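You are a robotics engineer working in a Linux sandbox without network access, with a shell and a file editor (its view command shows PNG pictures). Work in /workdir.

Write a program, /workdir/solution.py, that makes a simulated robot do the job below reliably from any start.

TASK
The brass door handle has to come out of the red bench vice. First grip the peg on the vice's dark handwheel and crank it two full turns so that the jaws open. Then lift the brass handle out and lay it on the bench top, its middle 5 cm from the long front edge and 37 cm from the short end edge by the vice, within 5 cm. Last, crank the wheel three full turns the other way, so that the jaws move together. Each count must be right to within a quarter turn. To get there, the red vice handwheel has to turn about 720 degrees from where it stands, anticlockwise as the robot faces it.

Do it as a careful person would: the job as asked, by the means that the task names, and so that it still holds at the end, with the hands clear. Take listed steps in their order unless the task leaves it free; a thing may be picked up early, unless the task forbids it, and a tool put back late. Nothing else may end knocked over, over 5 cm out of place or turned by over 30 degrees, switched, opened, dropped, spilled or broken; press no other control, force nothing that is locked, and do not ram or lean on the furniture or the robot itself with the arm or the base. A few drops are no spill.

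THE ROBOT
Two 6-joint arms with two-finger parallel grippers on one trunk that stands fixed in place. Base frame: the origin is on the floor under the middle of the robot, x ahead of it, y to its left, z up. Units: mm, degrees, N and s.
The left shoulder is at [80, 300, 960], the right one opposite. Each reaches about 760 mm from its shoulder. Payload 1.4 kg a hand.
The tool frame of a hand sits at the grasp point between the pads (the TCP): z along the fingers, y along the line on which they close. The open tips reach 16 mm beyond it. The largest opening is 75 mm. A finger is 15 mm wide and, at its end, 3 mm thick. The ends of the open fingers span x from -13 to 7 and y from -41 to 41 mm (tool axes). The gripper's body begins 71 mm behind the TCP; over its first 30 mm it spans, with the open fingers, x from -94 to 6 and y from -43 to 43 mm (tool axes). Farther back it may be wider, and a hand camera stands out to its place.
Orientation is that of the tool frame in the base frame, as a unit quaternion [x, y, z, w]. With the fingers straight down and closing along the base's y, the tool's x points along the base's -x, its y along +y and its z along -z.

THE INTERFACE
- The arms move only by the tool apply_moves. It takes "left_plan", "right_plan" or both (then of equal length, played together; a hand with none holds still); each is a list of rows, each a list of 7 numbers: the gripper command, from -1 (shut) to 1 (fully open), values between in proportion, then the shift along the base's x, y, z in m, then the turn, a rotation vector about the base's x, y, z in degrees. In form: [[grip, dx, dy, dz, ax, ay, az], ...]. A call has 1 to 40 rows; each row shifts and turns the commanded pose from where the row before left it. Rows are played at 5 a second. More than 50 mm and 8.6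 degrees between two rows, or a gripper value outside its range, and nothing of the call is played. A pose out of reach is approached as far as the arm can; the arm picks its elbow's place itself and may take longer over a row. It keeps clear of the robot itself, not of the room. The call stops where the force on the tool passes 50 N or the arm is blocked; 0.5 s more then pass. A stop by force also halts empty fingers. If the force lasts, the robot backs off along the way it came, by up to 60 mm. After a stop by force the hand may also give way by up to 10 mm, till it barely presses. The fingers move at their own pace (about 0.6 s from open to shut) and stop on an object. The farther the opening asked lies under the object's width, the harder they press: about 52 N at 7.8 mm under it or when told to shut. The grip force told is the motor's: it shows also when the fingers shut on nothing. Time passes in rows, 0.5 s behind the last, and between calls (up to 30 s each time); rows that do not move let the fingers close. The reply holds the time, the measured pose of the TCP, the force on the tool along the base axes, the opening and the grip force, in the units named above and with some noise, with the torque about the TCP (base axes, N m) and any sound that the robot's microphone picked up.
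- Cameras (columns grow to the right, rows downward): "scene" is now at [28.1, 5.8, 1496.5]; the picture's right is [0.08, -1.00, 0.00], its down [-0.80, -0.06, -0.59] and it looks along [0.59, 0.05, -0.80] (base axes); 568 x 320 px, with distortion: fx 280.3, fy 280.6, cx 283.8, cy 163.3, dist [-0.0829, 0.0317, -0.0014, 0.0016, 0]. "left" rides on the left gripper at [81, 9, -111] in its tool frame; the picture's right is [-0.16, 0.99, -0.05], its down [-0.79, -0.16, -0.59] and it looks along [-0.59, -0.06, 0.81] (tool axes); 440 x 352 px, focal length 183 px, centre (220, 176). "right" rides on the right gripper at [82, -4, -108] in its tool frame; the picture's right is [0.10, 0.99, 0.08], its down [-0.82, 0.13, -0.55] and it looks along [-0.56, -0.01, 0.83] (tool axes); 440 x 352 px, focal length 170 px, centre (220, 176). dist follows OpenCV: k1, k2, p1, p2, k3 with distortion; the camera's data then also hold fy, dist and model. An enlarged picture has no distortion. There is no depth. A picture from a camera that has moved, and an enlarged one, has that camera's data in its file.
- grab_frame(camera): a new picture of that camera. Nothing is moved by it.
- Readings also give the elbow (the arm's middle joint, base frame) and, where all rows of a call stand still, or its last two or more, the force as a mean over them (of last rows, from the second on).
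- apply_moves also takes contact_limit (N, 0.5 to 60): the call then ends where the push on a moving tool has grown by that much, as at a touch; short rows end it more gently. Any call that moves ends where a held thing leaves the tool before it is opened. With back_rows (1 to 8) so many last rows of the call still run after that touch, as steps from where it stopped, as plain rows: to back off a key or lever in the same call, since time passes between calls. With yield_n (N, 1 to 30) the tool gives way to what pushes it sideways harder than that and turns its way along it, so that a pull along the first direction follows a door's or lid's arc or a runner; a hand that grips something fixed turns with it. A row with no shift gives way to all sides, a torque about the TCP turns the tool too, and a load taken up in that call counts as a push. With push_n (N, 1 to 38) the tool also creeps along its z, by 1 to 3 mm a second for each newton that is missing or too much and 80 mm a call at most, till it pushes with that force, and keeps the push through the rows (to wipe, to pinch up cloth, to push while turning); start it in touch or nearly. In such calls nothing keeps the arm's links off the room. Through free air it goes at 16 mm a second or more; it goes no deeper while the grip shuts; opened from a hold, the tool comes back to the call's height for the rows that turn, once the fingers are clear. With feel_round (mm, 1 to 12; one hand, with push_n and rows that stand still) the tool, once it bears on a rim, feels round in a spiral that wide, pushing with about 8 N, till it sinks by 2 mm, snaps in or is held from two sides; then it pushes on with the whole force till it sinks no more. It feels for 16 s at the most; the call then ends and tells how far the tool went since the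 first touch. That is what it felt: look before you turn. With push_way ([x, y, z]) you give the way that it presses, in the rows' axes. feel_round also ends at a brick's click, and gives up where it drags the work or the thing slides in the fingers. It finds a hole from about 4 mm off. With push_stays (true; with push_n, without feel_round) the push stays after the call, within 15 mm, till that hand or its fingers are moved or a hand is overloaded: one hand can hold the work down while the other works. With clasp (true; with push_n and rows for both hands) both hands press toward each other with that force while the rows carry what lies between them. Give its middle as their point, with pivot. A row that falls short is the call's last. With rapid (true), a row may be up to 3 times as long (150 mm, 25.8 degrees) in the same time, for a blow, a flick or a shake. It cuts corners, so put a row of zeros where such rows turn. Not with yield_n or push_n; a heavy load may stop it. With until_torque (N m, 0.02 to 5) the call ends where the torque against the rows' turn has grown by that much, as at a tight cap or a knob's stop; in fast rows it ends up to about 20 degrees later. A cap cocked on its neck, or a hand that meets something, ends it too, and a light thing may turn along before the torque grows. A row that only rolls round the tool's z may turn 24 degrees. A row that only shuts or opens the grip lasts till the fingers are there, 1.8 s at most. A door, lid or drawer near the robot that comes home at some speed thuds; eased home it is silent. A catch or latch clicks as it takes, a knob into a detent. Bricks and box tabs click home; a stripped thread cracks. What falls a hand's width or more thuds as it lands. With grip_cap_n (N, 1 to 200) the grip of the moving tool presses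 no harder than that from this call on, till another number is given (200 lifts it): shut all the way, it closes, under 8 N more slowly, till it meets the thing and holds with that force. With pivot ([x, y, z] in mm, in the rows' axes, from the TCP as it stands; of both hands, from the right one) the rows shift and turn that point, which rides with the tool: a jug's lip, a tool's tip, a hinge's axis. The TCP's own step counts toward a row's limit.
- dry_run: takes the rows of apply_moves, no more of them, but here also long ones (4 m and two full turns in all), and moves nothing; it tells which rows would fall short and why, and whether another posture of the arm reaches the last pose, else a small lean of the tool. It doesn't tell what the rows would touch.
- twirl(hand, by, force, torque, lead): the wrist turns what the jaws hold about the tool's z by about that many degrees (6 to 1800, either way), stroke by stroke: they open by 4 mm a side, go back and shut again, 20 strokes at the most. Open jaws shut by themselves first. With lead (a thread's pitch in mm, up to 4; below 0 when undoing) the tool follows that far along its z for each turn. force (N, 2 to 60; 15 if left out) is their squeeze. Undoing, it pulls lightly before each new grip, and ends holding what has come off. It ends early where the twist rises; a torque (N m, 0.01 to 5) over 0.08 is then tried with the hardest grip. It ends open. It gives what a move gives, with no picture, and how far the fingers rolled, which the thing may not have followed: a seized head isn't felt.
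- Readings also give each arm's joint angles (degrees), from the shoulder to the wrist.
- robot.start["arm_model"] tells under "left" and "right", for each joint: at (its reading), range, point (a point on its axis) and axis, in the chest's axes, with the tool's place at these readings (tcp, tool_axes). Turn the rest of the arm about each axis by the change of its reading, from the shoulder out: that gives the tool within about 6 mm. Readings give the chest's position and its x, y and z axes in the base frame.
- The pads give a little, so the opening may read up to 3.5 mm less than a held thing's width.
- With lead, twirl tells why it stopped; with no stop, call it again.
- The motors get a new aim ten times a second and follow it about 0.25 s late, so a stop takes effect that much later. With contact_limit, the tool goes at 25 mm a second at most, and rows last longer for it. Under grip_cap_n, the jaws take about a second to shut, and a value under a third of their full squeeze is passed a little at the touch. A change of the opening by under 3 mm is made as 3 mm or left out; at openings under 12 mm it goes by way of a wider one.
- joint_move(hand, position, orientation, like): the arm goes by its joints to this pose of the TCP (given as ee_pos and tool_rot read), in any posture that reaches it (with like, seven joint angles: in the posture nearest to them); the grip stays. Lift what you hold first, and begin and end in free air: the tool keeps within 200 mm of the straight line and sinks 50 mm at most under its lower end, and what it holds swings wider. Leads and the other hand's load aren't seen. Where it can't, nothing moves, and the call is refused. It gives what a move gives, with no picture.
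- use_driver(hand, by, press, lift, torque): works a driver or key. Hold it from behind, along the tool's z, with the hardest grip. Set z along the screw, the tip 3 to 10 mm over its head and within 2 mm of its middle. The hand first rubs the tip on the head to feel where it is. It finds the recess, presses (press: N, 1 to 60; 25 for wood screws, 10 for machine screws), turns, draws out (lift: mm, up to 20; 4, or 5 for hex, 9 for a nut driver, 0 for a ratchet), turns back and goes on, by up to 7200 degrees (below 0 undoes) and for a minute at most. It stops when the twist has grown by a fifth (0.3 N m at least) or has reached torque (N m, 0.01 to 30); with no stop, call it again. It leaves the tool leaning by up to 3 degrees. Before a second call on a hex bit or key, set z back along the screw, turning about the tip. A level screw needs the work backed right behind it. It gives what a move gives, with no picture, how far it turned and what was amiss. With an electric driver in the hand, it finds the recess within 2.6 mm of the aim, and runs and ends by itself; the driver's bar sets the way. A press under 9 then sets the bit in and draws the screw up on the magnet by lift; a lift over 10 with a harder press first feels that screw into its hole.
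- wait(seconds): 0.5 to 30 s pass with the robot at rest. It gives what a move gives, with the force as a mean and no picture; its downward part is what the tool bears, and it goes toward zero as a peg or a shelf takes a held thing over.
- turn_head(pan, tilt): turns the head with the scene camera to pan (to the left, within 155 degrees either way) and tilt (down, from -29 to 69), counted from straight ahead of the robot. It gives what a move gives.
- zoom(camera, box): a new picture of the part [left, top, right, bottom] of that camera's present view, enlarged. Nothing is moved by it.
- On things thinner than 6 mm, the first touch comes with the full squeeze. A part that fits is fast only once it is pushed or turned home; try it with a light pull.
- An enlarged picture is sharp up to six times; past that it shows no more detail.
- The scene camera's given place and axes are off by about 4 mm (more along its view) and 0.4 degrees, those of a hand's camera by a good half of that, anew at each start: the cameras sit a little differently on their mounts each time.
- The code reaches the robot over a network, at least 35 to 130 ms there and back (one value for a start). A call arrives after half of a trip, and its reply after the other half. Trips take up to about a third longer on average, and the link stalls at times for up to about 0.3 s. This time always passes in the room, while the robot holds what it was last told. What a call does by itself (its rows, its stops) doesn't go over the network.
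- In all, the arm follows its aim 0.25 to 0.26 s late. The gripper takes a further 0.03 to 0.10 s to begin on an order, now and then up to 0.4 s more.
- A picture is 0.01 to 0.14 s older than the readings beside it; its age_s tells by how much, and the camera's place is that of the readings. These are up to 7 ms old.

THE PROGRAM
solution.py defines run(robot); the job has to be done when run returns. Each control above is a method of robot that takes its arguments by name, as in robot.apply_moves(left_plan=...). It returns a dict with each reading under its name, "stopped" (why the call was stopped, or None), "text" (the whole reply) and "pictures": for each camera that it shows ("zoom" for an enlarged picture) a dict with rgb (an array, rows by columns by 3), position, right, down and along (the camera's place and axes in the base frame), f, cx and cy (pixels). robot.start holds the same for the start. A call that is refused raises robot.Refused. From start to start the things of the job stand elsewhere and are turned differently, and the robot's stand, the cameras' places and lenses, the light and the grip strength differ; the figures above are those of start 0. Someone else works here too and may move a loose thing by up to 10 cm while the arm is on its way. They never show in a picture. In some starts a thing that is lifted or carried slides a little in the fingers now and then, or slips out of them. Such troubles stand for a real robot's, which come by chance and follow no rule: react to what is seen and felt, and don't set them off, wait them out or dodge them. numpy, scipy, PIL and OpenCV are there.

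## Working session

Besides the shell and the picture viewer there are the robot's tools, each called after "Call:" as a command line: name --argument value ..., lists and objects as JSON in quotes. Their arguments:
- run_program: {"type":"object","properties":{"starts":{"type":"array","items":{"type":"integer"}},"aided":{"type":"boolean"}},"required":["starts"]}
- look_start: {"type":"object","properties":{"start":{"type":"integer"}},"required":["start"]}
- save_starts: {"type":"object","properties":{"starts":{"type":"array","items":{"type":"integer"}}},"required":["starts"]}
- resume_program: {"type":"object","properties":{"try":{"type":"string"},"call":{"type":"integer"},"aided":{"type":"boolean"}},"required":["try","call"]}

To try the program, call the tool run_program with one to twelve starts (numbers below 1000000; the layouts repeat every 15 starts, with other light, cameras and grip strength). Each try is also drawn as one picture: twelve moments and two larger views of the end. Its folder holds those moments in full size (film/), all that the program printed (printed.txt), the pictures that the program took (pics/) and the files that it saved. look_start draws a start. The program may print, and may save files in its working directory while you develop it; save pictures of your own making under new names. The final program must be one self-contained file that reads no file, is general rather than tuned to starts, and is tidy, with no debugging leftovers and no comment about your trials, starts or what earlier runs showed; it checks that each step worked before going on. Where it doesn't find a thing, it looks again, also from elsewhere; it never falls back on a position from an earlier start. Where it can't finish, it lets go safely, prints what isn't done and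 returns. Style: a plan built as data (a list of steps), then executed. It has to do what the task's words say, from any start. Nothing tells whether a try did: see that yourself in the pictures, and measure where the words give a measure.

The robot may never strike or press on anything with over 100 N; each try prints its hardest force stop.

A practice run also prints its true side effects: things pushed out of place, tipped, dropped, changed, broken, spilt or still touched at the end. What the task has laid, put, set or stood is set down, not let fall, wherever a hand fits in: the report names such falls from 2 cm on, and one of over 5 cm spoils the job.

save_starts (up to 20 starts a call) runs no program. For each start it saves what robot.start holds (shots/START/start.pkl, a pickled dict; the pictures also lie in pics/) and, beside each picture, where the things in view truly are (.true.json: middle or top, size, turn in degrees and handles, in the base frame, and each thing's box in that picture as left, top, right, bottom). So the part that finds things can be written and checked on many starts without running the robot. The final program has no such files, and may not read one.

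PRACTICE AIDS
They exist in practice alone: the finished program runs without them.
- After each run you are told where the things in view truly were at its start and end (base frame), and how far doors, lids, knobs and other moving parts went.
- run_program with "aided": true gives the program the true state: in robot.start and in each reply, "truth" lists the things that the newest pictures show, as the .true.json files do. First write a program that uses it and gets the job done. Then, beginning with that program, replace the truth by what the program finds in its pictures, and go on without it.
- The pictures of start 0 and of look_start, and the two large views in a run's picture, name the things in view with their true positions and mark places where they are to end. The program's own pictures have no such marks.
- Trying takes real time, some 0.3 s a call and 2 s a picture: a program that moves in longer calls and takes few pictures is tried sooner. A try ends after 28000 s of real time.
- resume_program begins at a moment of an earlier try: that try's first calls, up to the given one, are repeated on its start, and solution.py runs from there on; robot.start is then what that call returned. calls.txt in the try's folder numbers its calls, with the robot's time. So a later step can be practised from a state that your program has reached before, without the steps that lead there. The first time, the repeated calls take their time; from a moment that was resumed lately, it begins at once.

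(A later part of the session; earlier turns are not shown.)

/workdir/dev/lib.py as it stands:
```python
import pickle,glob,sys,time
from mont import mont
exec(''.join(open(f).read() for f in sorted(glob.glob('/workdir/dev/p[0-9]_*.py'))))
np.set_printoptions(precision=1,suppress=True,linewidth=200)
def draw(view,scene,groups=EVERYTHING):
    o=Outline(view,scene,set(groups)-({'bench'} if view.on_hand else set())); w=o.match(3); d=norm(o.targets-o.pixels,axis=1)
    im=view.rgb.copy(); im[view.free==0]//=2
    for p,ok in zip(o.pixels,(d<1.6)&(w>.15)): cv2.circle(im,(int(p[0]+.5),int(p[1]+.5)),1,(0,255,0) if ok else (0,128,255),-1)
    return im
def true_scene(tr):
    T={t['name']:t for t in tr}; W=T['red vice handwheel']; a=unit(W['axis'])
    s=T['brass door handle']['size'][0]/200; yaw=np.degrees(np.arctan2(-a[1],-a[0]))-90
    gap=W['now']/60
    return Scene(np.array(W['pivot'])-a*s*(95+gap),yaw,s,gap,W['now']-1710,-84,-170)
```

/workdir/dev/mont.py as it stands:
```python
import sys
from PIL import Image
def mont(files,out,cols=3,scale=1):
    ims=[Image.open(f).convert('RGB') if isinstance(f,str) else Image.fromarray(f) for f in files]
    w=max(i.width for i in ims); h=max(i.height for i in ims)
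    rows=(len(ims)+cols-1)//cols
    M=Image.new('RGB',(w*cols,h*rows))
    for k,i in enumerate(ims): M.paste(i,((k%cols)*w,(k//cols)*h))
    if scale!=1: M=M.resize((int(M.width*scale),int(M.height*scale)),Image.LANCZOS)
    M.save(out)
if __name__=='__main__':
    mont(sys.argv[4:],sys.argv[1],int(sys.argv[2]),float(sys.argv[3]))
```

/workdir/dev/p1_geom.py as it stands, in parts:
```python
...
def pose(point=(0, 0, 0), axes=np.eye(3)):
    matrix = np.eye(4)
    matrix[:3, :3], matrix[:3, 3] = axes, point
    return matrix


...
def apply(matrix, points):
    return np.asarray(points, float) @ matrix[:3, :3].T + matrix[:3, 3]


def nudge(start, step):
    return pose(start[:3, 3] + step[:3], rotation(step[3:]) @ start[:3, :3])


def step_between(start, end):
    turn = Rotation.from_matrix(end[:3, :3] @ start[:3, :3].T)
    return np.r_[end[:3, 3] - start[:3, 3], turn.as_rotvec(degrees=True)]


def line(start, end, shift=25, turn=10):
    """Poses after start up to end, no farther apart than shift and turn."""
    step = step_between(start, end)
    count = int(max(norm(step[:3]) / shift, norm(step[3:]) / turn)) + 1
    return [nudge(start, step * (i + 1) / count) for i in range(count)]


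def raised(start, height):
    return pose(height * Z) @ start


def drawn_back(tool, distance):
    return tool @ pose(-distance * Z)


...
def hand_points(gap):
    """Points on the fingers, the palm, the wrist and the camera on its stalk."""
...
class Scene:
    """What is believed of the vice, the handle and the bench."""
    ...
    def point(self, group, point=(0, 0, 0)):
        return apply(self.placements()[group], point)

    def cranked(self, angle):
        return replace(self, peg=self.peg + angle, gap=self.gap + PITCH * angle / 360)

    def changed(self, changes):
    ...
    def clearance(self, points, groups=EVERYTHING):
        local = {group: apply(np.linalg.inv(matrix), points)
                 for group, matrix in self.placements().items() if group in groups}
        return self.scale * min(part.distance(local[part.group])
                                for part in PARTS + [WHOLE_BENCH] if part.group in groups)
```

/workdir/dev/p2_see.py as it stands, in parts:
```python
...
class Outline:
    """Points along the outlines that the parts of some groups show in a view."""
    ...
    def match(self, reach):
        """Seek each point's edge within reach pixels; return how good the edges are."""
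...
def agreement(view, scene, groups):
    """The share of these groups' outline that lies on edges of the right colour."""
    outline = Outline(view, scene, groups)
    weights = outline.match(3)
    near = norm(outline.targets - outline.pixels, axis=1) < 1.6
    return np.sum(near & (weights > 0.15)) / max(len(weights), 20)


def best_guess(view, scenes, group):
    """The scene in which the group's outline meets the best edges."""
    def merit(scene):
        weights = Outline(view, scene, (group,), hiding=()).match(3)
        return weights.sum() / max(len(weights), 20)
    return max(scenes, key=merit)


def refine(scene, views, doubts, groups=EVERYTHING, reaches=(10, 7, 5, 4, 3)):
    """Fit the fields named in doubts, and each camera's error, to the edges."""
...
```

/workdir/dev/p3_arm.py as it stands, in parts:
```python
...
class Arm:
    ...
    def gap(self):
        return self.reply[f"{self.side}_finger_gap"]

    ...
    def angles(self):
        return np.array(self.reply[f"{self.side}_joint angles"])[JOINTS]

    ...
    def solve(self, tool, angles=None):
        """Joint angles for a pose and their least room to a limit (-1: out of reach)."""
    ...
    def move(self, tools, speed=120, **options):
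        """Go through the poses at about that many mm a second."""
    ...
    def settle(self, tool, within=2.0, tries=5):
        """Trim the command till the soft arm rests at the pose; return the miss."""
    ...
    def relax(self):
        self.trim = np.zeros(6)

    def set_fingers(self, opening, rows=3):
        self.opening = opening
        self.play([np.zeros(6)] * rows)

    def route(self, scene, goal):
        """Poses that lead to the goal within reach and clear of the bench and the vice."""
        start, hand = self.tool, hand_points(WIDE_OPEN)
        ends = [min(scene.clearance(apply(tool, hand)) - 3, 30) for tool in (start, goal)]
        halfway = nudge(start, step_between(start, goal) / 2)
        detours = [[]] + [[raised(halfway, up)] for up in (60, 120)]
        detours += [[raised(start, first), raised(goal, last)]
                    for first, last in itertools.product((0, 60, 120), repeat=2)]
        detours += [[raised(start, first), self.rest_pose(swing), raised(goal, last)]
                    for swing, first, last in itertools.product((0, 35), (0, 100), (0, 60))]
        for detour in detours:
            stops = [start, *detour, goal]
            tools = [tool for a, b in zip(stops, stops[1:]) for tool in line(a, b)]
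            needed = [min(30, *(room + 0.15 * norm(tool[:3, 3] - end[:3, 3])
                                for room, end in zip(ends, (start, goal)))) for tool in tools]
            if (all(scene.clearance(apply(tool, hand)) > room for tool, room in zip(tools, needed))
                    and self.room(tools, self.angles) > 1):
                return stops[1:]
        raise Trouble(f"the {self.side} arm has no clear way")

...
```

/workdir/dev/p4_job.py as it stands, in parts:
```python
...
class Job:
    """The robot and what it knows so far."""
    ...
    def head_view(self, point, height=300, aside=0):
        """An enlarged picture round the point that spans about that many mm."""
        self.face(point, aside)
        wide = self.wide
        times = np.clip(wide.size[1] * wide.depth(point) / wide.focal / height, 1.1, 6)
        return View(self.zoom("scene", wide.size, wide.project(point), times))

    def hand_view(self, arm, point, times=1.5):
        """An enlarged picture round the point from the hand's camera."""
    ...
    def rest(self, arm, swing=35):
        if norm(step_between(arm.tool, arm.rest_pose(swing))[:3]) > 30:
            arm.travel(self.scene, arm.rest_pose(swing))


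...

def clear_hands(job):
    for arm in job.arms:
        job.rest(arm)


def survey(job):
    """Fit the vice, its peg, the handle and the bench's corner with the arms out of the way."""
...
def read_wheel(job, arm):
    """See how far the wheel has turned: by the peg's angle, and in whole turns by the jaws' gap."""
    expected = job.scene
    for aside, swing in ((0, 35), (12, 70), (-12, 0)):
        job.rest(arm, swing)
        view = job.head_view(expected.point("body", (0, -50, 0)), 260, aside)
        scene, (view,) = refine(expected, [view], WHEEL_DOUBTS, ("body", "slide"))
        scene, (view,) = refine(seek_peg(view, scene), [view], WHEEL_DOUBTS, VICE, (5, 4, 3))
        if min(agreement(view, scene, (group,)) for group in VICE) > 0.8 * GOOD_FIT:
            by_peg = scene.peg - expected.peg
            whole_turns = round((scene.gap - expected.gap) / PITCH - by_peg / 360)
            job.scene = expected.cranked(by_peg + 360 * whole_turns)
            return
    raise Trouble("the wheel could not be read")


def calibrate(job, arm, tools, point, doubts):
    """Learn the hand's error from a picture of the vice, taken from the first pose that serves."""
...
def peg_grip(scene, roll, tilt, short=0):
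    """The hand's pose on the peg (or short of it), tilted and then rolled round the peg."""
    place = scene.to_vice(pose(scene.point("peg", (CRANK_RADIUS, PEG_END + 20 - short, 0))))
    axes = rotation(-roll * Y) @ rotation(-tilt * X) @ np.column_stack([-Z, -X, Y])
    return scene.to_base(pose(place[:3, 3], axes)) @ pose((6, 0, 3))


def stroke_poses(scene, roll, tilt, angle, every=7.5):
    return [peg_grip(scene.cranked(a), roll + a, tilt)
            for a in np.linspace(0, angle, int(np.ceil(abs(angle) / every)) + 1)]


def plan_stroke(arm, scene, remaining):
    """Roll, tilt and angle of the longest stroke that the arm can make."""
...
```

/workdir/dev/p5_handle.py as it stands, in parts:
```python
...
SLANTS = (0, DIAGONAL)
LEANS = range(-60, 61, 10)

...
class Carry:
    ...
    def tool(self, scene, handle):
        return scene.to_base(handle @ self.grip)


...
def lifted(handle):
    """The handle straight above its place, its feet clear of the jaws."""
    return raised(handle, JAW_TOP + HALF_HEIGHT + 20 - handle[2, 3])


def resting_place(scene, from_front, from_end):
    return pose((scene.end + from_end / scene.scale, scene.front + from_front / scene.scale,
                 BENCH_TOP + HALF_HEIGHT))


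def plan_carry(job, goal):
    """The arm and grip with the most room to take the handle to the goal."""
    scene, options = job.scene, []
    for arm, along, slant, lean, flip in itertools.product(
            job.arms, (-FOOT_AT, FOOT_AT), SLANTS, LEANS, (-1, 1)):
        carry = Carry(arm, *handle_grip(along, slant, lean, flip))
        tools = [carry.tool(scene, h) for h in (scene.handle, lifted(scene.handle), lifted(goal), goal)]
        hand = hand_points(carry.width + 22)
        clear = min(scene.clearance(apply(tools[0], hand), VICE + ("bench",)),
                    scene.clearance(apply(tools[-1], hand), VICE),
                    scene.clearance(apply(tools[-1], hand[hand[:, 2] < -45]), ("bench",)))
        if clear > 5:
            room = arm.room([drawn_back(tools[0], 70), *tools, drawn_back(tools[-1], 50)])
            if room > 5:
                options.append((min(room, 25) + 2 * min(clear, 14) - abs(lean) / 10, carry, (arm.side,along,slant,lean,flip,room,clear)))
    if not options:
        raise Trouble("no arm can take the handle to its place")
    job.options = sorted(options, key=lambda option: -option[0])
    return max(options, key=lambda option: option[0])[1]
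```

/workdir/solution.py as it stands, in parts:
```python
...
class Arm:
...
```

View /tmp/m.png

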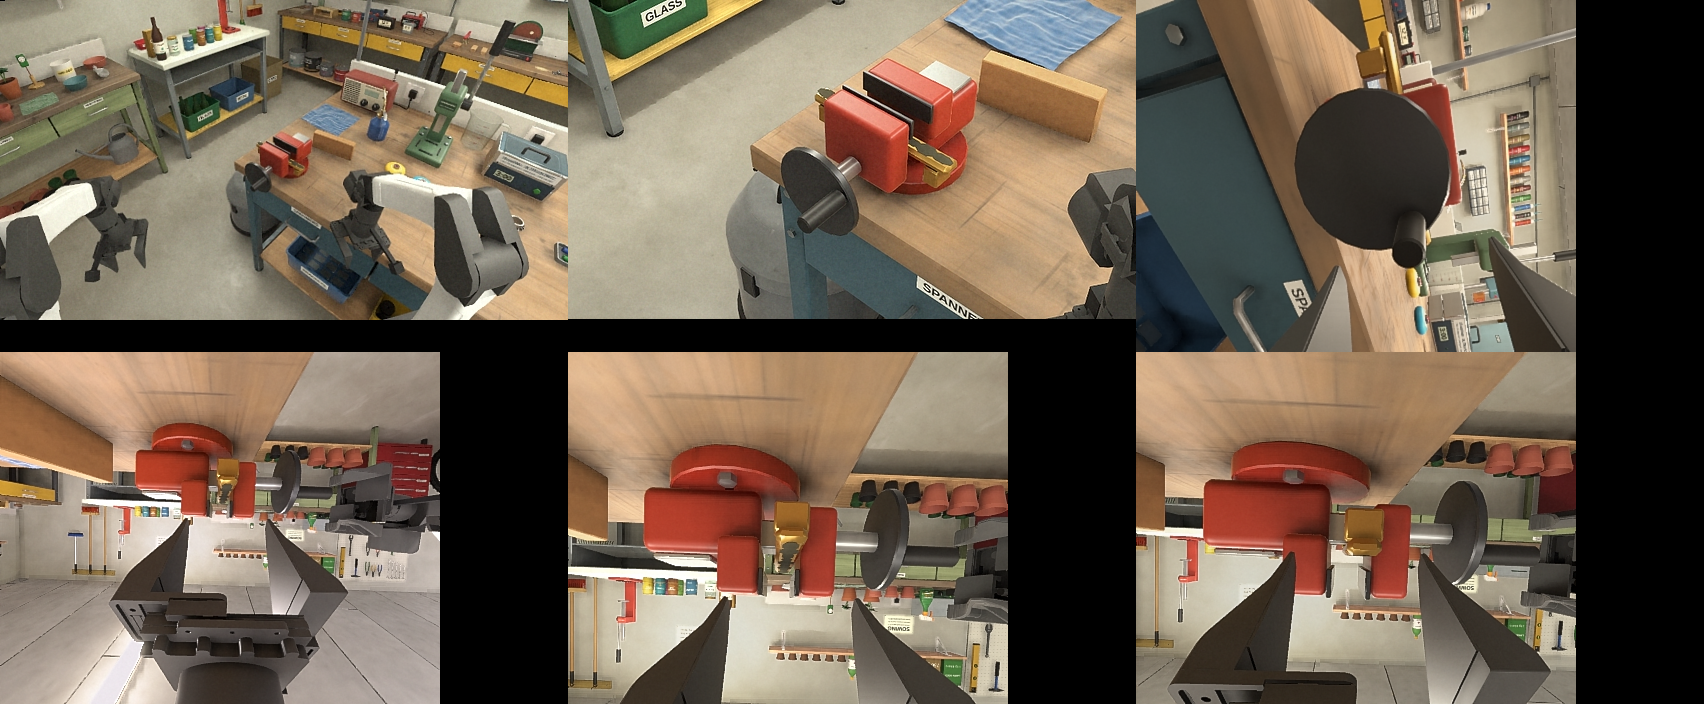

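```bash
cd /workdir/dev; cat > mk.sh <<'E'
#!/bin/bash
# usage: mk.sh [hook.py ...]
cd /workdir/dev; cat p[0-9]_*.py "$@" > ../solution.py; python3 -m py_compile ../solution.py && wc -l ../solution.py; rm -rf ../__pycache__
E
chmod +x mk.sh
python3 - <<'E'
import re
s=open('p4_job.py').read()
s=s.replace('''def clear_hands(job):
    for arm in job.arms:
        job.rest(arm)


''','')
open('p4_job.py','w').write(s)
s=open('p5_handle.py').read()
s=s.replace("LEANS = range(-60, 61, 10)","LEANS = range(-60, 61, 5)")
s=s.replace("if clear > 5:","if clear > 3:")
open('p5_handle.py','w').write(s)
E
cat > p6_plan.py <<'E'
# ------------------------------------------------------------------ the plan

PLAN = [
    ("find the vice", find_vice, {}),
    ("survey the vice, the handle and the bench", survey, {}),
    ("crank the jaws open by two turns", crank, {"turns": 2}),
]


def run(robot):
    job = Job(robot)
    for number, (name, step, arguments) in enumerate(PLAN):
        try:
            step(job, **arguments)
        except (Trouble, robot.Refused) as trouble:
            print(f"Stopped: {trouble}. Not done: " + "; ".join(entry[0] for entry in PLAN[number:]))
            return
        print(f"Done: {name}")
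E
cat > hook.py <<'E'


# ===== DEV HOOK =====
import pickle, time as _time
from PIL import Image as _Image
np.set_printoptions(precision=1, suppress=True, linewidth=200)
_LOG = []
_JOB = []
def _draw(view, scene):
    o = Outline(view, scene, set(EVERYTHING) - ({'bench'} if view.on_hand else set())); w = o.match(3); d = norm(o.targets - o.pixels, axis=1)
    im = view.rgb.copy(); im[view.free == 0] = im[view.free == 0] * 0.7
    for p, ok in zip(o.pixels, (d < 1.6) & (w > .15)): cv2.circle(im, (int(p[0] + .5), int(p[1] + .5)), 1, (0, 255, 0) if ok else (0, 128, 255), -1)
    return im
def _sc(s):
    return f"o{s.origin} yaw {s.yaw:.1f} s {s.scale:.3f} gap {s.gap:.1f} peg {s.peg:.0f} fe {s.front:.0f} {s.end:.0f} h{step_between(np.eye(4), s.handle)} hb{s.point('handle')}"
def _wrap(name):
    f = globals()[name]
    def g(job, *a, **k):
        t = _time.process_time()
        try:
            r = f(job, *a, **k)
        except Trouble as e:
            print(f"<{name}> TROUBLE {e}"); raise
        print(f"<{name}> cpu {_time.process_time() - t:.1f}", _sc(job.scene) if job.scene else None, r if isinstance(r, (bool, np.bool_, float, str)) else '')
        if isinstance(r, View):
            print('   err', r.error, 'agree', [round(float(agreement(r, job.scene, (g,))), 2) for g in EVERYTHING])
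            _Image.fromarray(_draw(r, job.scene)).save(f'fit{len(_LOG):02d}.png')
        _LOG.append((name, dict(job.scene.__dict__) if job.scene else None, [(a.error, a.trim, a.aim, a.opening) for a in job.arms], _N[0]))
        return r
    globals()[name] = g
    for i, e in enumerate(PLAN):
        if e[1] is f: PLAN[i] = (e[0], g, e[2])
for _n in "find_vice survey read_wheel calibrate make_stroke crank grip_handle lift_handle lay_handle see_handle find_handle see_held_handle".split():
    if _n in globals(): _wrap(_n)
_play = Arm.play
def _play2(self, steps, **o):
    r = _play(self, steps, **o)
    R = self.reply
    print(f"  #{_N[0]} {self.side[0]} t{R['t']:.0f} n{len(steps)} p{self.tool[:3,3]} lag{step_between(self.reading, self.aim)} F{np.array(R[self.side+'_force'])} M{np.array(R[self.side+'_moment'])*100} gap {self.gap} q{self.angles.round()}", '' if r else ('STOP', R['stopped'], R['text'][:200]))
    return r
Arm.play = _play2
_N = [0]
_PICS = []
class _Spy:
    def __init__(s, r): s.r = r; s.start = r.start; s.Refused = r.Refused
    def __getattr__(s, n):
        def f(**k):
            _N[0] += 1
            r = getattr(s.r, n)(**k)
            if r.get('pictures'): _PICS.append((_N[0], r['pictures'], r.get('truth'), [(a.reading, a.gap, a.error) for a in _JOB[0].arms]))
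            return r
        return f
_init = Job.__init__
def _init2(self, robot):
    _init(self, robot); _JOB.append(self)
Job.__init__ = _init2
_run = run
def run(robot):
    try: _run(_Spy(robot))
    finally: pickle.dump((_LOG, _PICS, robot.start), open('out.pkl', 'wb'))
E
./mk.sh hook.py
```

```text
1042 ../solution.py
```

Call:
run_program --starts '[0,1,14]' --aided true

```text
start 0: the program ran to its end; ended at 88 s after 38 calls; force stops 0; side effects: none; picture: runs/009_start0/film.png
truly, at the start (base frame, mm): red vice handwheel middle [553.0, 79.0, 945.0], turned to 1740.0 degrees (shut 0.0, open 3600.0); brass door handle middle [660.0, 91.0, 952.0], turned 94.0 degrees; main bench top [1091.0, -810.0, 882.0], turned -86.0 degrees; red vice jaw middle [650.0, 91.0, 960.0], slid to 29.0 (shut 0.0, open 60.0)
truly, at the end (base frame, mm): red vice handwheel middle [541.0, 78.0, 945.0], turned to 2456.3 degrees (shut 0.0, open 3600.0); brass door handle middle [648.0, 91.0, 952.0], turned 94.0 degrees; main bench top [1091.0, -810.0, 882.0], turned -86.0 degrees
truly, parts that move: red vice handwheel turns from 0 (shut) to 3600 (open) degrees: 1740 at the start, 1740 to 2456.3 on the way, 2456.3 at the end; red vice jaw slides from 0 (shut) to 60 (open) mm: 29 at the start, 29 to 40.9 on the way, 40.9 at the end; spanners drawer slides from 0 (shut) to 340 (open) mm: 0 at the start, 0 to 0 on the way, 0 at the end
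eg 457 fe -83 -169 h[ -0.2 -20.9  10.   -0.5  -0.5  -0.4] hb[660.2  90.6 957.1] 
  #26 l t59 n23 p[505.7  94.1 989.6] lag[-1.1 -2.8 -1.1  0.5  0.  -0.1] F[-4.5  5.   2.6] M[ 1.  8. -1.] gap 74.6 q[ 45.  35. 114. -58. 152. -86.] 
  #27 l t60 n1 p[504.3  92.2 989.4] lag[-0.5 -3.1 -1.8  0.4 -0.2 -0. ] F[-2.7  2.4  2.4] M[ 0.  4. -1.] gap 74.6 q[ 45.  36. 114. -58. 152. -86.] 
  #28 l t62 n3 p[504.8  91.8 989.8] lag[-1.  -2.7 -2.2  0.5  0.3  0. ] F[-3.1  3.4  0.9] M[-4. -2. -4.] gap 19.4 q[ 45.  36. 114. -60. 152. -87.] 
  #29 l t66 n21 p[497.3  98.2 912.2] lag[ 4.8 -6.2 -6.3 -0.8  1.4 -0.5] F[-15.6   7.3   7.2] M[  2. -53. -37.] gap 19.4 q[ 26.  29. 143. -76. 106.  61.] 
  #30 l t68 n3 p[501.3  94.4 907.4] lag[ 0.8 -2.4 -1.5 -0.1  0.6 -0. ] F[-2.   0.4  1. ] M[ 3. -2.  4.] gap 75.0 q[ 26.  30. 142. -75. 105.  62.] 
<make_stroke> cpu 0.1 o[681.   91.9 947.1] yaw -85.9 s 1.000 gap 40.9 peg 603 fe -83 -169 h[ -0.2 -20.9  10.   -0.5  -0.5  -0.4] hb[660.2  90.6 957.1] 
  #31 l t72 n14 p[503.5 105.5 905. ] lag[-0.4 -3.2  0.2  0.4 -0.2 -0. ] F[-1.7  1.5  2.3] M[-3.  5.  0.] gap 75.0 q[ 40.  39. 131. -80. 132. -42.] 
  #32 l t72 n1 p[503.4 103.  905.9] lag[-0.7 -3.2 -0.5  0.2 -0.2 -0.1] F[-3.2  3.2  4.1] M[ 2. 10. -4.] gap 75.0 q[ 40.  39. 130. -80. 132. -43.] 
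  #33 l t74 n3 p[503.5 105.2 908.6] lag[-0.8 -5.4 -3.2  0.7  0.4 -1. ] F[-1.3  2.2  0.6] M[-7.  5. -1.] gap 19.8 q[ 40.  39. 130. -81. 133. -43.] 
  #34 l t78 n21 p[504.9  40.7 971.7] lag[ 0.3 -3.3 -1.8 -2.4  0.6 -1.9] F[-2.2 -0.8  1.3] M[76. 62. 21.] gap 19.8 q[ 40.  34. 132. -78. 134. 102.] 
  #35 l t80 n3 p[505.   38.2 972. ] lag[ 0.2 -0.8 -2.1 -0.3  0.6 -0.4] F[-1.   0.7  0.8] M[ 0. -2.  2.] gap 74.6 q[ 40.  34. 132. -78. 132. 104.] 
<make_stroke> cpu 0.0 o[681.   91.9 947.1] yaw -85.9 s 1.000 gap 43.3 peg 748 fe -83 -169 h[ -0.2 -20.9  10.   -0.5  -0.5  -0.4] hb[660.2  90.6 957.1] 
  #36 l t83 n10 p[448.3  32.3 961.3] lag[-2.8 -0.1  6.9 -0.2 -0.7 -0.1] F[ 3.5 -1.9 -3. ] M[ 1. 10. -4.] gap 74.6 q[ 47.  31. 142. -82. 139. 103.] 
  #37 l t88 n20 p[ 331.5  488.4 1047. ] lag[-1.3  1.   2.   0.2  0.5  0.2] F[-4.3 -2.2 -2.9] M[-9. -4.  3.] gap 74.6 q[-36.  -4.  96.  58.  87.  -2.] 
<read_wheel> cpu 0.1 o[681.   91.9 947.1] yaw -85.9 s 1.000 gap 43.3 peg 747 fe -83 -169 h[ -0.2 -20.9  10.   -0.5  -0.5  -0.4] hb[660.2  90.6 957.1] 
<crank> cpu 1.4 o[681.   91.9 947.1] yaw -85.9 s 1.000 gap 43.3 peg 747 fe -83 -169 h[ -0.2 -20.9  10.   -0.5  -0.5  -0.4] hb[660.2  90.6 957.1] 
Done: crank the jaws open by two turns

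start 1: the program ran to its end; ended at 83 s after 33 calls; force stops 0; side effects: none; picture: runs/009_start1/film.png
truly, at the start (base frame, mm): red vice handwheel middle [619.0, -22.0, 942.0], turned to 1740.0 degrees (shut 0.0, open 3600.0); brass door handle middle [696.0, -99.0, 949.0], turned 42.0 degrees; screwdrivers drawer middle [254.0, -612.0, 744.0], slid to 0.0 (shut 0.0, open 340.0); spanners drawer middle [634.0, -266.0, 744.0], slid to 0.0 (shut 0.0, open 340.0); skate wheel middle [569.0, -583.0, 891.0], turned 120.0 degrees; second skate wheel bearing middle [569.0, -583.0, 906.0], slid to 0.0 (shut 0.0, open 7.0); skate wheel middle [663.0, -508.0, 891.0], turned 36.0 degrees; skate wheel bearing middle [663.0, -508.0, 906.0], slid to 0.0 (shut 0.0, open 7.0); red vice jaw middle [689.0, -91.0, 956.0], slid to 29.0 (shut 0.0, open 60.0)
truly, at the end (base frame, mm): red vice handwheel middle [611.0, -14.0, 942.0], turned to 2459.6 degrees (shut 0.0, open 3600.0); brass door handle middle [688.0, -90.0, 949.0], turned 42.0 degrees; main bench top [254.0, -995.0, 879.0], turned -138.0 degrees; second skate wheel bearing middle [569.0, -583.0, 906.0], slid to 0.0 (shut 0.0, open 7.0); skate wheel middle [569.0, -583.0, 891.0], turned 120.0 degrees; screwdrivers drawer middle [254.0, -612.0, 744.0], slid to 0.0 (shut 0.0, open 340.0); large bicycle sprocket middle [456.0, -771.0, 886.0], turned 42.0 degrees; skate wheel bearing middle [663.0, -508.0, 906.0], slid to 0.0 (shut 0.0, open 7.0); small bicycle sprocket middle [376.0, -817.0, 886.0], turned 42.0 degrees; skate wheel middle [663.0, -508.0, 891.0], turned 36.0 degrees; rechargeable cell middle [224.0, -880.0, 890.0], turned -138.0 degrees
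truly, parts that move: red vice handwheel turns from 0 (shut) to 3600 (open) degrees: 1740 at the start, 1738.6 to 2459.6 on the way, 2459.6 at the end; screwdrivers drawer slides from 0 (shut) to 340 (open) mm: 0 at the start, 0 to 0 on the way, 0 at the end; spanners drawer slides from 0 (shut) to 340 (open) mm: 0 at the start, 0 to 0 on the way, 0 at the end; second skate wheel bearing slides from 0 (shut) to 7 (open) mm: 0 at the start, 0 to 0 on the way, 0 at the end; skate wheel bearing slides from 0 (shut) to 7 (open) mm: 0 at the start, 0 to 0 on the way, 0 at the end; red vice jaw slides from 0 (shut) to 60 (open) mm: 29 at the start, 29 to 41 on the way, 41 at the end
 peg 387 fe -84 -168 h[ -0.1 -20.3  10.    0.2   0.6   0.1] hb[702.4 -95.3 942.5] 
  #21 l t50 n24 p[576.1  -2.6 957.6] lag[-1.7 -0.5 -5.6  0.6 -0.1  0. ] F[2.2 0.  0.8] M[ 2.  9. -4.] gap 74.5 q[ 30.  43. 112. -64.  71. -86.] 
  #22 l t51 n1 p[574.4  -2.9 952.6] lag[-1.4 -0.6 -5.   0.6  0.1  0.2] F[ 0.9 -0.1  2.4] M[2. 8. 2.] gap 74.5 q[ 30.  43. 112. -65.  71. -87.] 
  #23 l t52 n3 p[574.  -3. 954.] lag[-1.  -0.5 -6.4  0.6  0.4  0.1] F[-0.6  0.9  2.5] M[24. 24. -2.] gap 19.3 q[ 30.  43. 112. -65.  71. -87.] 
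  #24 l t58 n26 p[618.1  41.5 916.1] lag[ 1.2  0.8 -3.6 -0.3  0.3  0.2] F[-4.1  1.6  0.4] M[ 19. -15.  23.] gap 19.2 q[ 13.  59.  90. -59.  54.  93.] 
  #25 l t60 n3 p[619.6  41.8 917.1] lag[-0.3  0.5 -4.6 -0.1  0.4 -0. ] F[-2.7  0.7  2.8] M[ 2.  3. -2.] gap 74.8 q[ 13.  59.  90. -59.  55.  93.] 
<make_stroke> cpu 0.1 o[ 716.3 -110.5  932.4] yaw -137.5 s 1.017 gap 39.1 peg 567 fe -84 -168 h[ -0.1 -20.3  10.    0.2   0.6   0.1] hb[702.4 -95.3 942.5] 
  #26 l t66 n24 p[629.6  49.6 917.7] lag[-1.4  0.9 -4.9  0.5 -0.1  0.3] F[-0.1  0.   3.3] M[ 1. 20. -2.] gap 74.8 q[ 20.  53. 103. -66.  62. -87.] 
  #27 l t66 n1 p[629.5  50.1 914.5] lag[-2.3  1.  -5.6  0.3  0.2  0.1] F[ 2.2 -0.5  1.1] M[ 5. 12. -7.] gap 74.8 q[ 21.  54. 103. -66.  62. -88.] 
  #28 l t68 n3 p[628.9  50.7 912.8] lag[-1.7  0.4 -3.9  0.6 -0.   0.1] F[ 1.9 -0.1  1.5] M[ 44.  83. -12.] gap 19.3 q[ 21.  54. 103. -66.  62. -87.] 
  #29 l t74 n26 p[560.7  -6.5 957.7] lag[ 0.9  0.  -5.   0.2  2.2 -0.1] F[-5.3  1.3  1.8] M[37. -4. 26.] gap 19.6 q[ 21.  47. 105. -63.  62.  93.] 
  #30 l t75 n3 p[560.5  -6.8 954.5] lag[ 1.1  0.3 -1.8  0.4  0.8 -0.2] F[-4.   0.7  1.1] M[ 1. -7. -6.] gap 74.8 q[ 21.  48. 105. -63.  62.  94.] 
<make_stroke> cpu 0.1 o[ 716.3 -110.5  932.4] yaw -137.5 s 1.017 gap 42.1 peg 747 fe -84 -168 h[ -0.1 -20.3  10.    0.2   0.6   0.1] hb[702.4 -95.3 942.5] 
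  #31 l t78 n10 p[522.1  36.3 944.5] lag[-2.   1.9  7.3  0.2 -1.3 -0.3] F[ 3.3 -1.4 -2. ] M[0. 7. 6.] gap 74.8 q[ 17.  41. 120. -70.  59.  93.] 
  #32 l t83 n21 p[ 329.8  485.5 1045.4] lag[0.5 3.7 3.7 0.8 0.1 0. ] F[-2.2 -1.9 -4.3] M[-1. -2.  7.] gap 74.8 q[-34.  -1.  92.  62.  90.   1.] 
<read_wheel> cpu 0.1 o[ 716.3 -110.5  932.4] yaw -137.5 s 1.017 gap 42.1 peg 749 fe -84 -168 h[ -0.1 -20.3  10.    0.2   0.6   0.1] hb[702.4 -95.3 942.5] 
<crank> cpu 1.2 o[ 716.3 -110.5  932.4] yaw -137.5 s 1.017 gap 42.1 peg 749 fe -84 -168 h[ -0.1 -20.3  10.    0.2   0.6   0.1] hb[702.4 -95.3 942.5] 
Done: crank the jaws open by two turns

start 14: the program ran to its end; ended at 12 s after 9 calls; force stops 0; side effects: none; picture: runs/009_start14/film.png
truly, at the start (base frame, mm): red vice handwheel middle [377.0, 510.0, 934.0], turned to 1736.9 degrees (shut 0.0, open 3600.0); brass door handle middle [485.0, 513.0, 941.0], turned 89.0 degrees; red vice jaw middle [474.0, 513.0, 948.0], slid to 28.9 (shut 0.0, open 60.0); screwdrivers drawer middle [550.0, -162.0, 736.0], slid to 0.0 (shut 0.0, open 340.0)
truly, at the end (base frame, mm): red vice handwheel middle [377.0, 510.0, 934.0], turned to 1736.9 degrees (shut 0.0, open 3600.0); brass door handle middle [485.0, 513.0, 941.0], turned 89.0 degrees; main bench top [828.0, -426.0, 871.0], turned -91.0 degrees; red vice jaw middle [474.0, 513.0, 948.0], slid to 28.9 (shut 0.0, open 60.0); spanners drawer middle [563.0, 353.0, 736.0], slid to 0.0 (shut 0.0, open 340.0); tapes drawer middle [538.0, -677.0, 736.0], slid to 0.0 (shut 0.0, open 340.0); rechargeable cell middle [721.0, -438.0, 882.0], turned -91.0 degrees; cell tester slide middle [719.0, -613.0, 910.0], slid to -0.0 (shut 0.0, open 9.0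); screwdriver bit middle [671.0, -762.0, 1081.0], turned to -0.0 degrees (shut 0.0, open 360.0); rechargeable cell middle [723.0, -368.0, 882.0], turned -91.0 degrees
truly, parts that move: red vice handwheel turns from 0 (shut) to 3600 (open) degrees: 1736.9 at the start, 1736.9 to 1736.9 on the way, 1736.9 at the end; red vice jaw slides from 0 (shut) to 60 (open) mm: 28.9 at the start, 28.9 to 28.9 on the way, 28.9 at the end; screwdrivers drawer slides from 0 (shut) to 340 (open) mm: 0 at the start, 0 to 0 on the way, 0 at the end; spanners drawer slides from 0 (shut) to 340 (open) mm: 0 at the start, 0 to 0 on the way, 0 at the end; tapes drawer slides from 0 (shut) to 340 (open) mm: 0 at the start, 0 to 0 on the way, 0 at the end; cell tester slide slides from 0 (shut) to 9 (open) mm: -0 at the start, -0 to -0 on the way, -0 at the end; screwdriver bit turns from 0 (shut) to 360 (open) degrees: -0 at the start, -0 to -0 on the way, -0 at the end
<find_vice> cpu 0.7 o[499.6 505.1 936.6] yaw -91.9 s 1.000 gap 28.5 peg 24 fe -82 -168 h[  0. -18.  10.   0.   0.   0.] hb[481.6 505.8 946.6] 
Done: find the vice
  #4 l t5 n13 p[ 332.4  488.2 1044.1] lag[-2.3  1.2  5.1  0.5 -0.1  0.2] F[4.2 3.3 3.5] M[-7.  8. -4.] gap 75.0 q[-35.  -4.  96.  58.  90.   0.] 
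  #5 r t8 n11 p[ 330.7 -487.1 1047.4] lag[-0.6 -2.1  1.8  0.2 -0.3 -0.2] F[-2.3  3.3 -3.1] M[-7.  3.  1.] gap 75.0 q[-34.  -4.  95.  59.  90.   0.] 
<survey> cpu 0.3 o[503.2 508.  932.4] yaw -91.7 s 1.000 gap 30.3 peg 27 fe -84 -168 h[  0.9 -20.3  10.    0.3  -0.6  -0.8] hb[482.9 507.8 942.4] 
Done: survey the vice, the handle and the bench
  #7 l t11 n9 p[251.4 480.6 944. ] lag[-2.2 -2.3  0.9  0.2 -0.5 -0.5] F[0.  2.7 1.8] M[-11.  12.   9.] gap 75.0 q[-77. -22. 153.  13.  19. -52.] 
<calibrate> cpu 0.5 o[504.2 511.4 933. ] yaw -91.7 s 1.002 gap 30.4 peg 27 fe -84 -169 h[  0.5 -18.5   9.9   0.5   0.1  -1.5] hb[485.6 511.4 942.9] 
   err [  1.3 -11.2  -7.1  -5.9   1.4   0.8] agree [0.45, 0.94, 0.88, 0.91, 0.45]
<crank> TROUBLE the left arm has no clear way
Stopped: the left arm has no clear way. Not done: crank the jaws open by two turns
```

View /workdir/runs/009_start14/film.png

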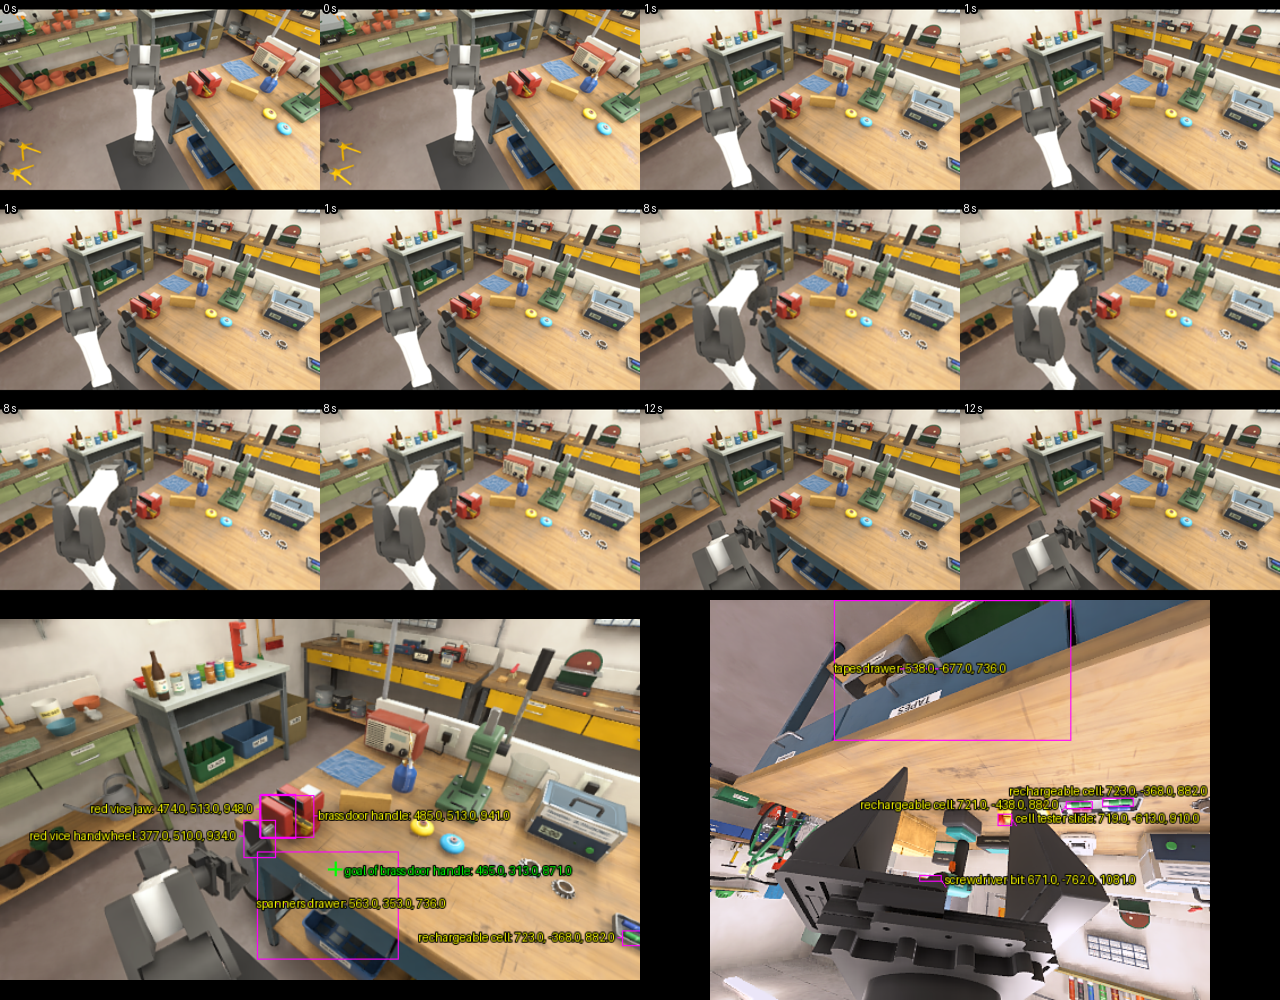

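```bash
cd /workdir/dev; cat >> lib.py <<'E'
class R: pass
def load(d,k=-1):
    LOG,PICS,start=pickle.load(open(f'/workdir/runs/{d}/out.pkl','rb'))
    r=R(); r.start=start; j=Job(r); j.scene=Scene(**LOG[k][1])
    for a,(e,t,aim,op) in zip(j.arms,LOG[k][2]): a.error=e
    return j,LOG,PICS
E
cat > t4.py <<'E'
from lib import *
j,LOG,PICS=load('009_start14'); a=j.arms[0]; s=j.scene
print(a.lowest,a.highest,a.zero); print(a.pivots); print(np.array(a.axes))
sc=s; rem=720
while abs(rem)>12:
    roll,tilt,ang=plan_stroke(a,sc,rem); P=stroke_poses(sc,roll,tilt,ang,30)
    print(round(sc.peg),roll,tilt,ang); q=None
    for t in P:
        q,room=a.solve(t,q); print('    ',t[:3,3],q.round(),round(room))
    sc=sc.cranked(ang); rem-=ang
for way in ((roll,tilt),(0,15),(0,30),(0,45),(0,60)):
    print(way,[ (a.solve(peg_grip(s,*way,sh))[0].round(),round(a.solve(peg_grip(s,*way,sh))[1])) for sh in (85,55,0)])
E
python3 t4.py
```

```text
[-148.  -88.    2.  -88.    2. -118.] [173. 118. 175.  88. 178. 118.] [-62.   22.9  96.4  59.5  90.2 -62. ]
[[  59.8  300.1  919.2]
 [  69.2  317.7  960.1]
 [ 117.5  408.5 1203.3]
 [ 231.5  623.  1135.5]
 [ 250.8  659.3 1062.4]
 [ 232.5  625.2 1026.2]]
[[ 0.   0.  -1. ]
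 [-0.9  0.5  0. ]
 [-0.9  0.5  0. ]
 [-0.9  0.5  0. ]
 [ 0.5  0.9  0. ]
 [-0.  -0.   1. ]]
27 -30.0 15 90.0
     [334.8 482.2 946.1] [-51. -19. 165. -41.  46. -47.] 10
     [334.6 493.4 961.5] [-59. -14. 150. -20.  33. -28.] 25
     [334.7 510.7 969.3] [-65.  -1. 135.  -6.  21. -12.] 19
     [334.7 529.7 967.3] [-68.  14. 124.   1.  10.   7.] 8
117 -63.0 15 126.0
     [335.1 541.2 967.6] [-56.  -2. 164. -66.  45. -73.] 11
     [335.  553.6 953.8] [-60.  -4. 155. -45.  38. -57.] 20
     [334.8 559.  936.1] [-64.   1. 145. -30.  31. -42.] 29
     [334.3 556.3 917.7] [-67.  10. 136. -19.  23. -28.] 21
     [333.6 546.  902.3] [-68.  18. 130. -12.  16. -13.] 14
     [332.6 530.2 892.7] [-69.  26. 128. -15.   9.   8.] 7
243 -48.0 30 126.0
     [331.2 541.  891.2] [-48.   6. 165. -64.  65. -65.] 10
     [330.2 520.9 884.8] [-52.  -4. 157. -32.  55. -51.] 18
     [329.1 500.  887.5] [-56.  -3. 146.  -8.  43. -40.] 29
     [328.2 482.3 899. ] [-59.   4. 134.  13.  31. -33.] 29
     [327.4 471.1 916.9] [-62.  16. 121.  36.  19. -31.] 17
     [326.9 468.6 937.8] [-64.  33. 104.  75.   9. -49.] 7
369 -32.25 30 94.5
     [327.2 478.7 933.6] [-41. -27. 162. -22.  68. -51.] 13
     [326.9 482.2 948.8] [-50. -21. 146.   1.  52. -41.] 29
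     [326.8 491.4 961.3] [-58.  -8. 130.  21.  37. -36.] 35
     [326.8 504.9 969.1] [-63.   9. 112.  44.  25. -37.] 23
     [326.9 520.4 970.8] [-66.  29.  92.  75.  16. -48.] 13
463 -47.25 15 94.5
     [329.  531.1 969.5] [-58. -12. 161. -47.  42. -62.] 14
     [329.  544.5 960.7] [-62.  -8. 150. -31.  34. -48.] 25
     [328.9 553.3 947.2] [-66.   0. 140. -18.  26. -35.] 24
     [328.6 556.  931.4] [-69.  10. 131.  -7.  19. -24.] 17
     [328.1 552.1 915.8] [-70.  20. 124.  -0.  12. -11.] 10
558 -47.25 15 94.5
     [328.3 561.7 915.8] [-62.  11. 160. -68.  38. -64.] 15
     [327.6 551.1 899.3] [-63.   8. 155. -51.  33. -49.] 20
     [326.7 534.7 888.3] [-65.   9. 150. -38.  28. -34.] 25
     [325.8 515.4 884.9] [-66.  12. 145. -28.  21. -19.] 19
     [324.8 496.2 889.5] [-67.  16. 142. -23.  15.  -1.] 13
652 -32.25 30 94.5
     [323.3 504.7 888.3] [-47.  -9. 165. -42.  62. -54.] 10
     [322.4 487.8 897. ] [-52. -13. 154. -14.  50. -43.] 21
     [321.6 475.8 911.6] [-57.  -7. 141.   7.  37. -35.] 34
     [321.1 470.8 929.9] [-61.   4. 127.  29.  25. -32.] 23
     [320.8 473.4 948.7] [-64.  20. 111.  58.  15. -39.] 13
(np.float64(-32.25), 30) [(array([-65., -45., 163.,   3.,  46., -64.]), 12), (array([-55., -40., 163.,  -6.,  55., -58.]), 12), (array([-41., -27., 159., -18.,  68., -51.]), 16)]
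(0, 15) [(array([-79., -21., 151.,  14.,  17., -60.]), 15), (array([-71., -21., 155.,  -6.,  23., -42.]), 20), (array([-57., -14., 155., -26.,  35., -27.]), 20)]
(0, 30) [(array([-72., -23., 143.,  29.,  34., -61.]), 32), (array([-64., -23., 144.,  18.,  39., -50.]), 31), (array([-51., -17., 142.,   5.,  47., -37.]), 33)]
(0, 45) [(array([-62., -22., 135.,  38.,  51., -57.]), 40), (array([-55., -20., 134.,  32.,  55., -50.]), 41), (array([-45., -13., 130.,  24.,  61., -40.]), 45)]
(0, 60) [(array([-53., -17., 127.,  47.,  68., -52.]), 41), (array([-47., -13., 124.,  43.,  70., -47.]), 45), (array([-39.,  -5., 118.,  39.,  74., -39.]), 49)]
```

```bash
cd /workdir/dev; cat > t4.py <<'E'
from lib import *
j,LOG,PICS=load('009_start14'); a=j.arms[0]; s=j.scene
start=nudge(PICS[-1][3][0][0],a.error); q=np.array([-77,-22,153,13,19,-52.])
roll,tilt,_=plan_stroke(a,s,720); print(roll,tilt)
for way in ((roll,tilt),(0,15)):
    tools=[peg_grip(s,*way,sh) for sh in (55,25,0)]; print(way,a.room(tools))
    qq=q
    for t in [start]+line(start,tools[0]):
        qq,r=a.solve(t,qq); print(qq.round(),r,s.clearance(apply(t,hand_points(75))))
E
python3 t4.py
```

```text
-30.0 15
(np.float64(-30.0), 15) 6.8595873100065035
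[-77. -22. 153.  13.  19. -52.] 17.44251780792454 41.169405436505556
[-74. -26. 157.   2.  22. -50.] 17.739491745322482 36.0411291270939
[-72. -29. 161.  -8.  25. -50.] 13.76724894440838 29.199211355590425
[-69. -30. 165. -17.  28. -52.] 10.146897026139072 23.82640412582567
[-67. -30. 168. -27.  31. -55.] 6.8549150818246005 27.644881120441234
(0, 15) 19.20916753354541
[-77. -22. 153.  13.  19. -52.] 17.44251780792454 41.169405436505556
[-74. -22. 154.   3.  21. -46.] 19.041665142432556 29.28215215691661
[-70. -21. 155.  -6.  23. -42.] 19.871179071823946 27.247573152414642
```

```bash
cd /workdir/dev; python3 - <<'E'
s=open('p3_arm.py').read()
s=s.replace("scene.clearance(apply(tool, hand)) - 3, 30)","scene.clearance(apply(tool, hand)) - 8, 30)")
open('p3_arm.py','w').write(s)
s=open('p4_job.py').read()
s=s.replace('''    """See how far the wheel has turned: by the peg's angle, and in whole turns by the jaws' gap."""''','''    """Correct the count of the strokes by the peg's angle as the head sees it."""''')
s=s.replace('''            by_peg = scene.peg - expected.peg
            whole_turns = round((scene.gap - expected.gap) / PITCH - by_peg / 360)
            job.scene = expected.cranked(by_peg + 360 * whole_turns)
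''','''            job.scene = expected.cranked(scene.peg - expected.peg)
''')
open('p4_job.py','w').write(s)
s=open('p5_handle.py').read()
s+='''def see_handle(job):
    view = job.head_view(job.scene.point("handle"), 260)
    scene, (view,) = refine(job.scene, [view], {}, VICE)
    scene = best_guess(view, [scene.changed({"handle": np.r_[x, y, np.zeros(4)]})
                              for x in range(-30, 31, 3) for y in range(-14, 9, 2)], "handle")
    job.scene, (view,) = refine(scene, [view], {"handle": (10, 5, 0.5, 2, 2, 3)}, reaches=(5, 4, 3))
    return view


def grip_handle(job):
    see_handle(job)
    carry = job.carry = plan_carry(job, resting_place(job.scene, 50, 370))
    print([o[2] for o in job.options[:4]])
    arm = carry.arm
    tool = carry.tool(job.scene, job.scene.handle)
    calibrate(job, arm, [drawn_back(tool, 70), drawn_back(tool, 100)], job.scene.point("body", (40, -20, 10)),
              {"handle": (4, 3, 0.5, 2, 1, 2)})
    tool = carry.tool(job.scene, job.scene.handle)
    arm.opening = carry.width + 22
    arm.move([drawn_back(tool, 45)], 60)
    arm.settle(drawn_back(tool, 45))
    arm.move([tool], 50)
    print('miss', arm.settle(tool))
    job.hand_view(arm, job.scene.point("handle", (40, 0, 0)))
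    job.head_view(job.scene.point("handle"), 260)
    arm.set_fingers(0, 5)
    job.hand_view(arm, job.scene.point("handle", (40, 0, 0)))
    job.head_view(job.scene.point("handle"), 260)


def lift_handle(job):
    carry, scene = job.carry, job.scene
    arm = carry.arm
    middle = pose((scene.handle[0, 3], -scene.gap / 2 - 2.5, scene.handle[2, 3] + 6))
    for handle in (middle, lifted(middle)):
        tool = carry.tool(scene, handle)
        arm.move([tool], 40)
        arm.settle(tool)
        job.scene = replace(scene, handle=handle)
        job.hand_view(arm, job.scene.point("handle", (40, 0, 0)))
        job.head_view(job.scene.point("handle"), 260)


def lay_handle(job):
    carry, scene = job.carry, job.scene
    arm = carry.arm
    goal = resting_place(job.scene, 50, 370)
    for handle in (lifted(goal), raised(goal, 30), goal):
        tool = carry.tool(scene, handle)
        arm.move([tool], 60)
        arm.settle(tool)
        job.scene = replace(scene, handle=handle)
        job.hand_view(arm, job.scene.point("handle", (40, 0, 0)))
        job.head_view(job.scene.point("handle"), 260)
    arm.relax()
    arm.move([tool], 30)
    arm.set_fingers(carry.width + 12)
    arm.move([drawn_back(tool, 60)], 40)
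    job.hand_view(arm, job.scene.point("handle", (40, 0, 0)))
    job.rest(arm)
    see_handle(job)


'''
open('p5_handle.py','w').write(s)
s=open('p6_plan.py').read()
s=s.replace('''{"turns": 2}),
''','''{"turns": 2}),
    ("grip the handle", grip_handle, {}),
    ("lift the handle out", lift_handle, {}),
    ("lay the handle on the bench", lay_handle, {}),
''')
open('p6_plan.py','w').write(s)
s=open('hook.py').read()
s=s.replace("_run = run\n","""import builtins
_F = open('log.txt', 'w')
def print(*a):
    builtins.print(*a, file=_F, flush=True)
    if str(a[0]).startswith(('Stopped', '!')) or 'TROUBLE' in str(a[0]): builtins.print(*a)
_run = run
""")
open('hook.py','w').write(s)
E
./mk.sh hook.py
```

```text
1111 ../solution.py
```

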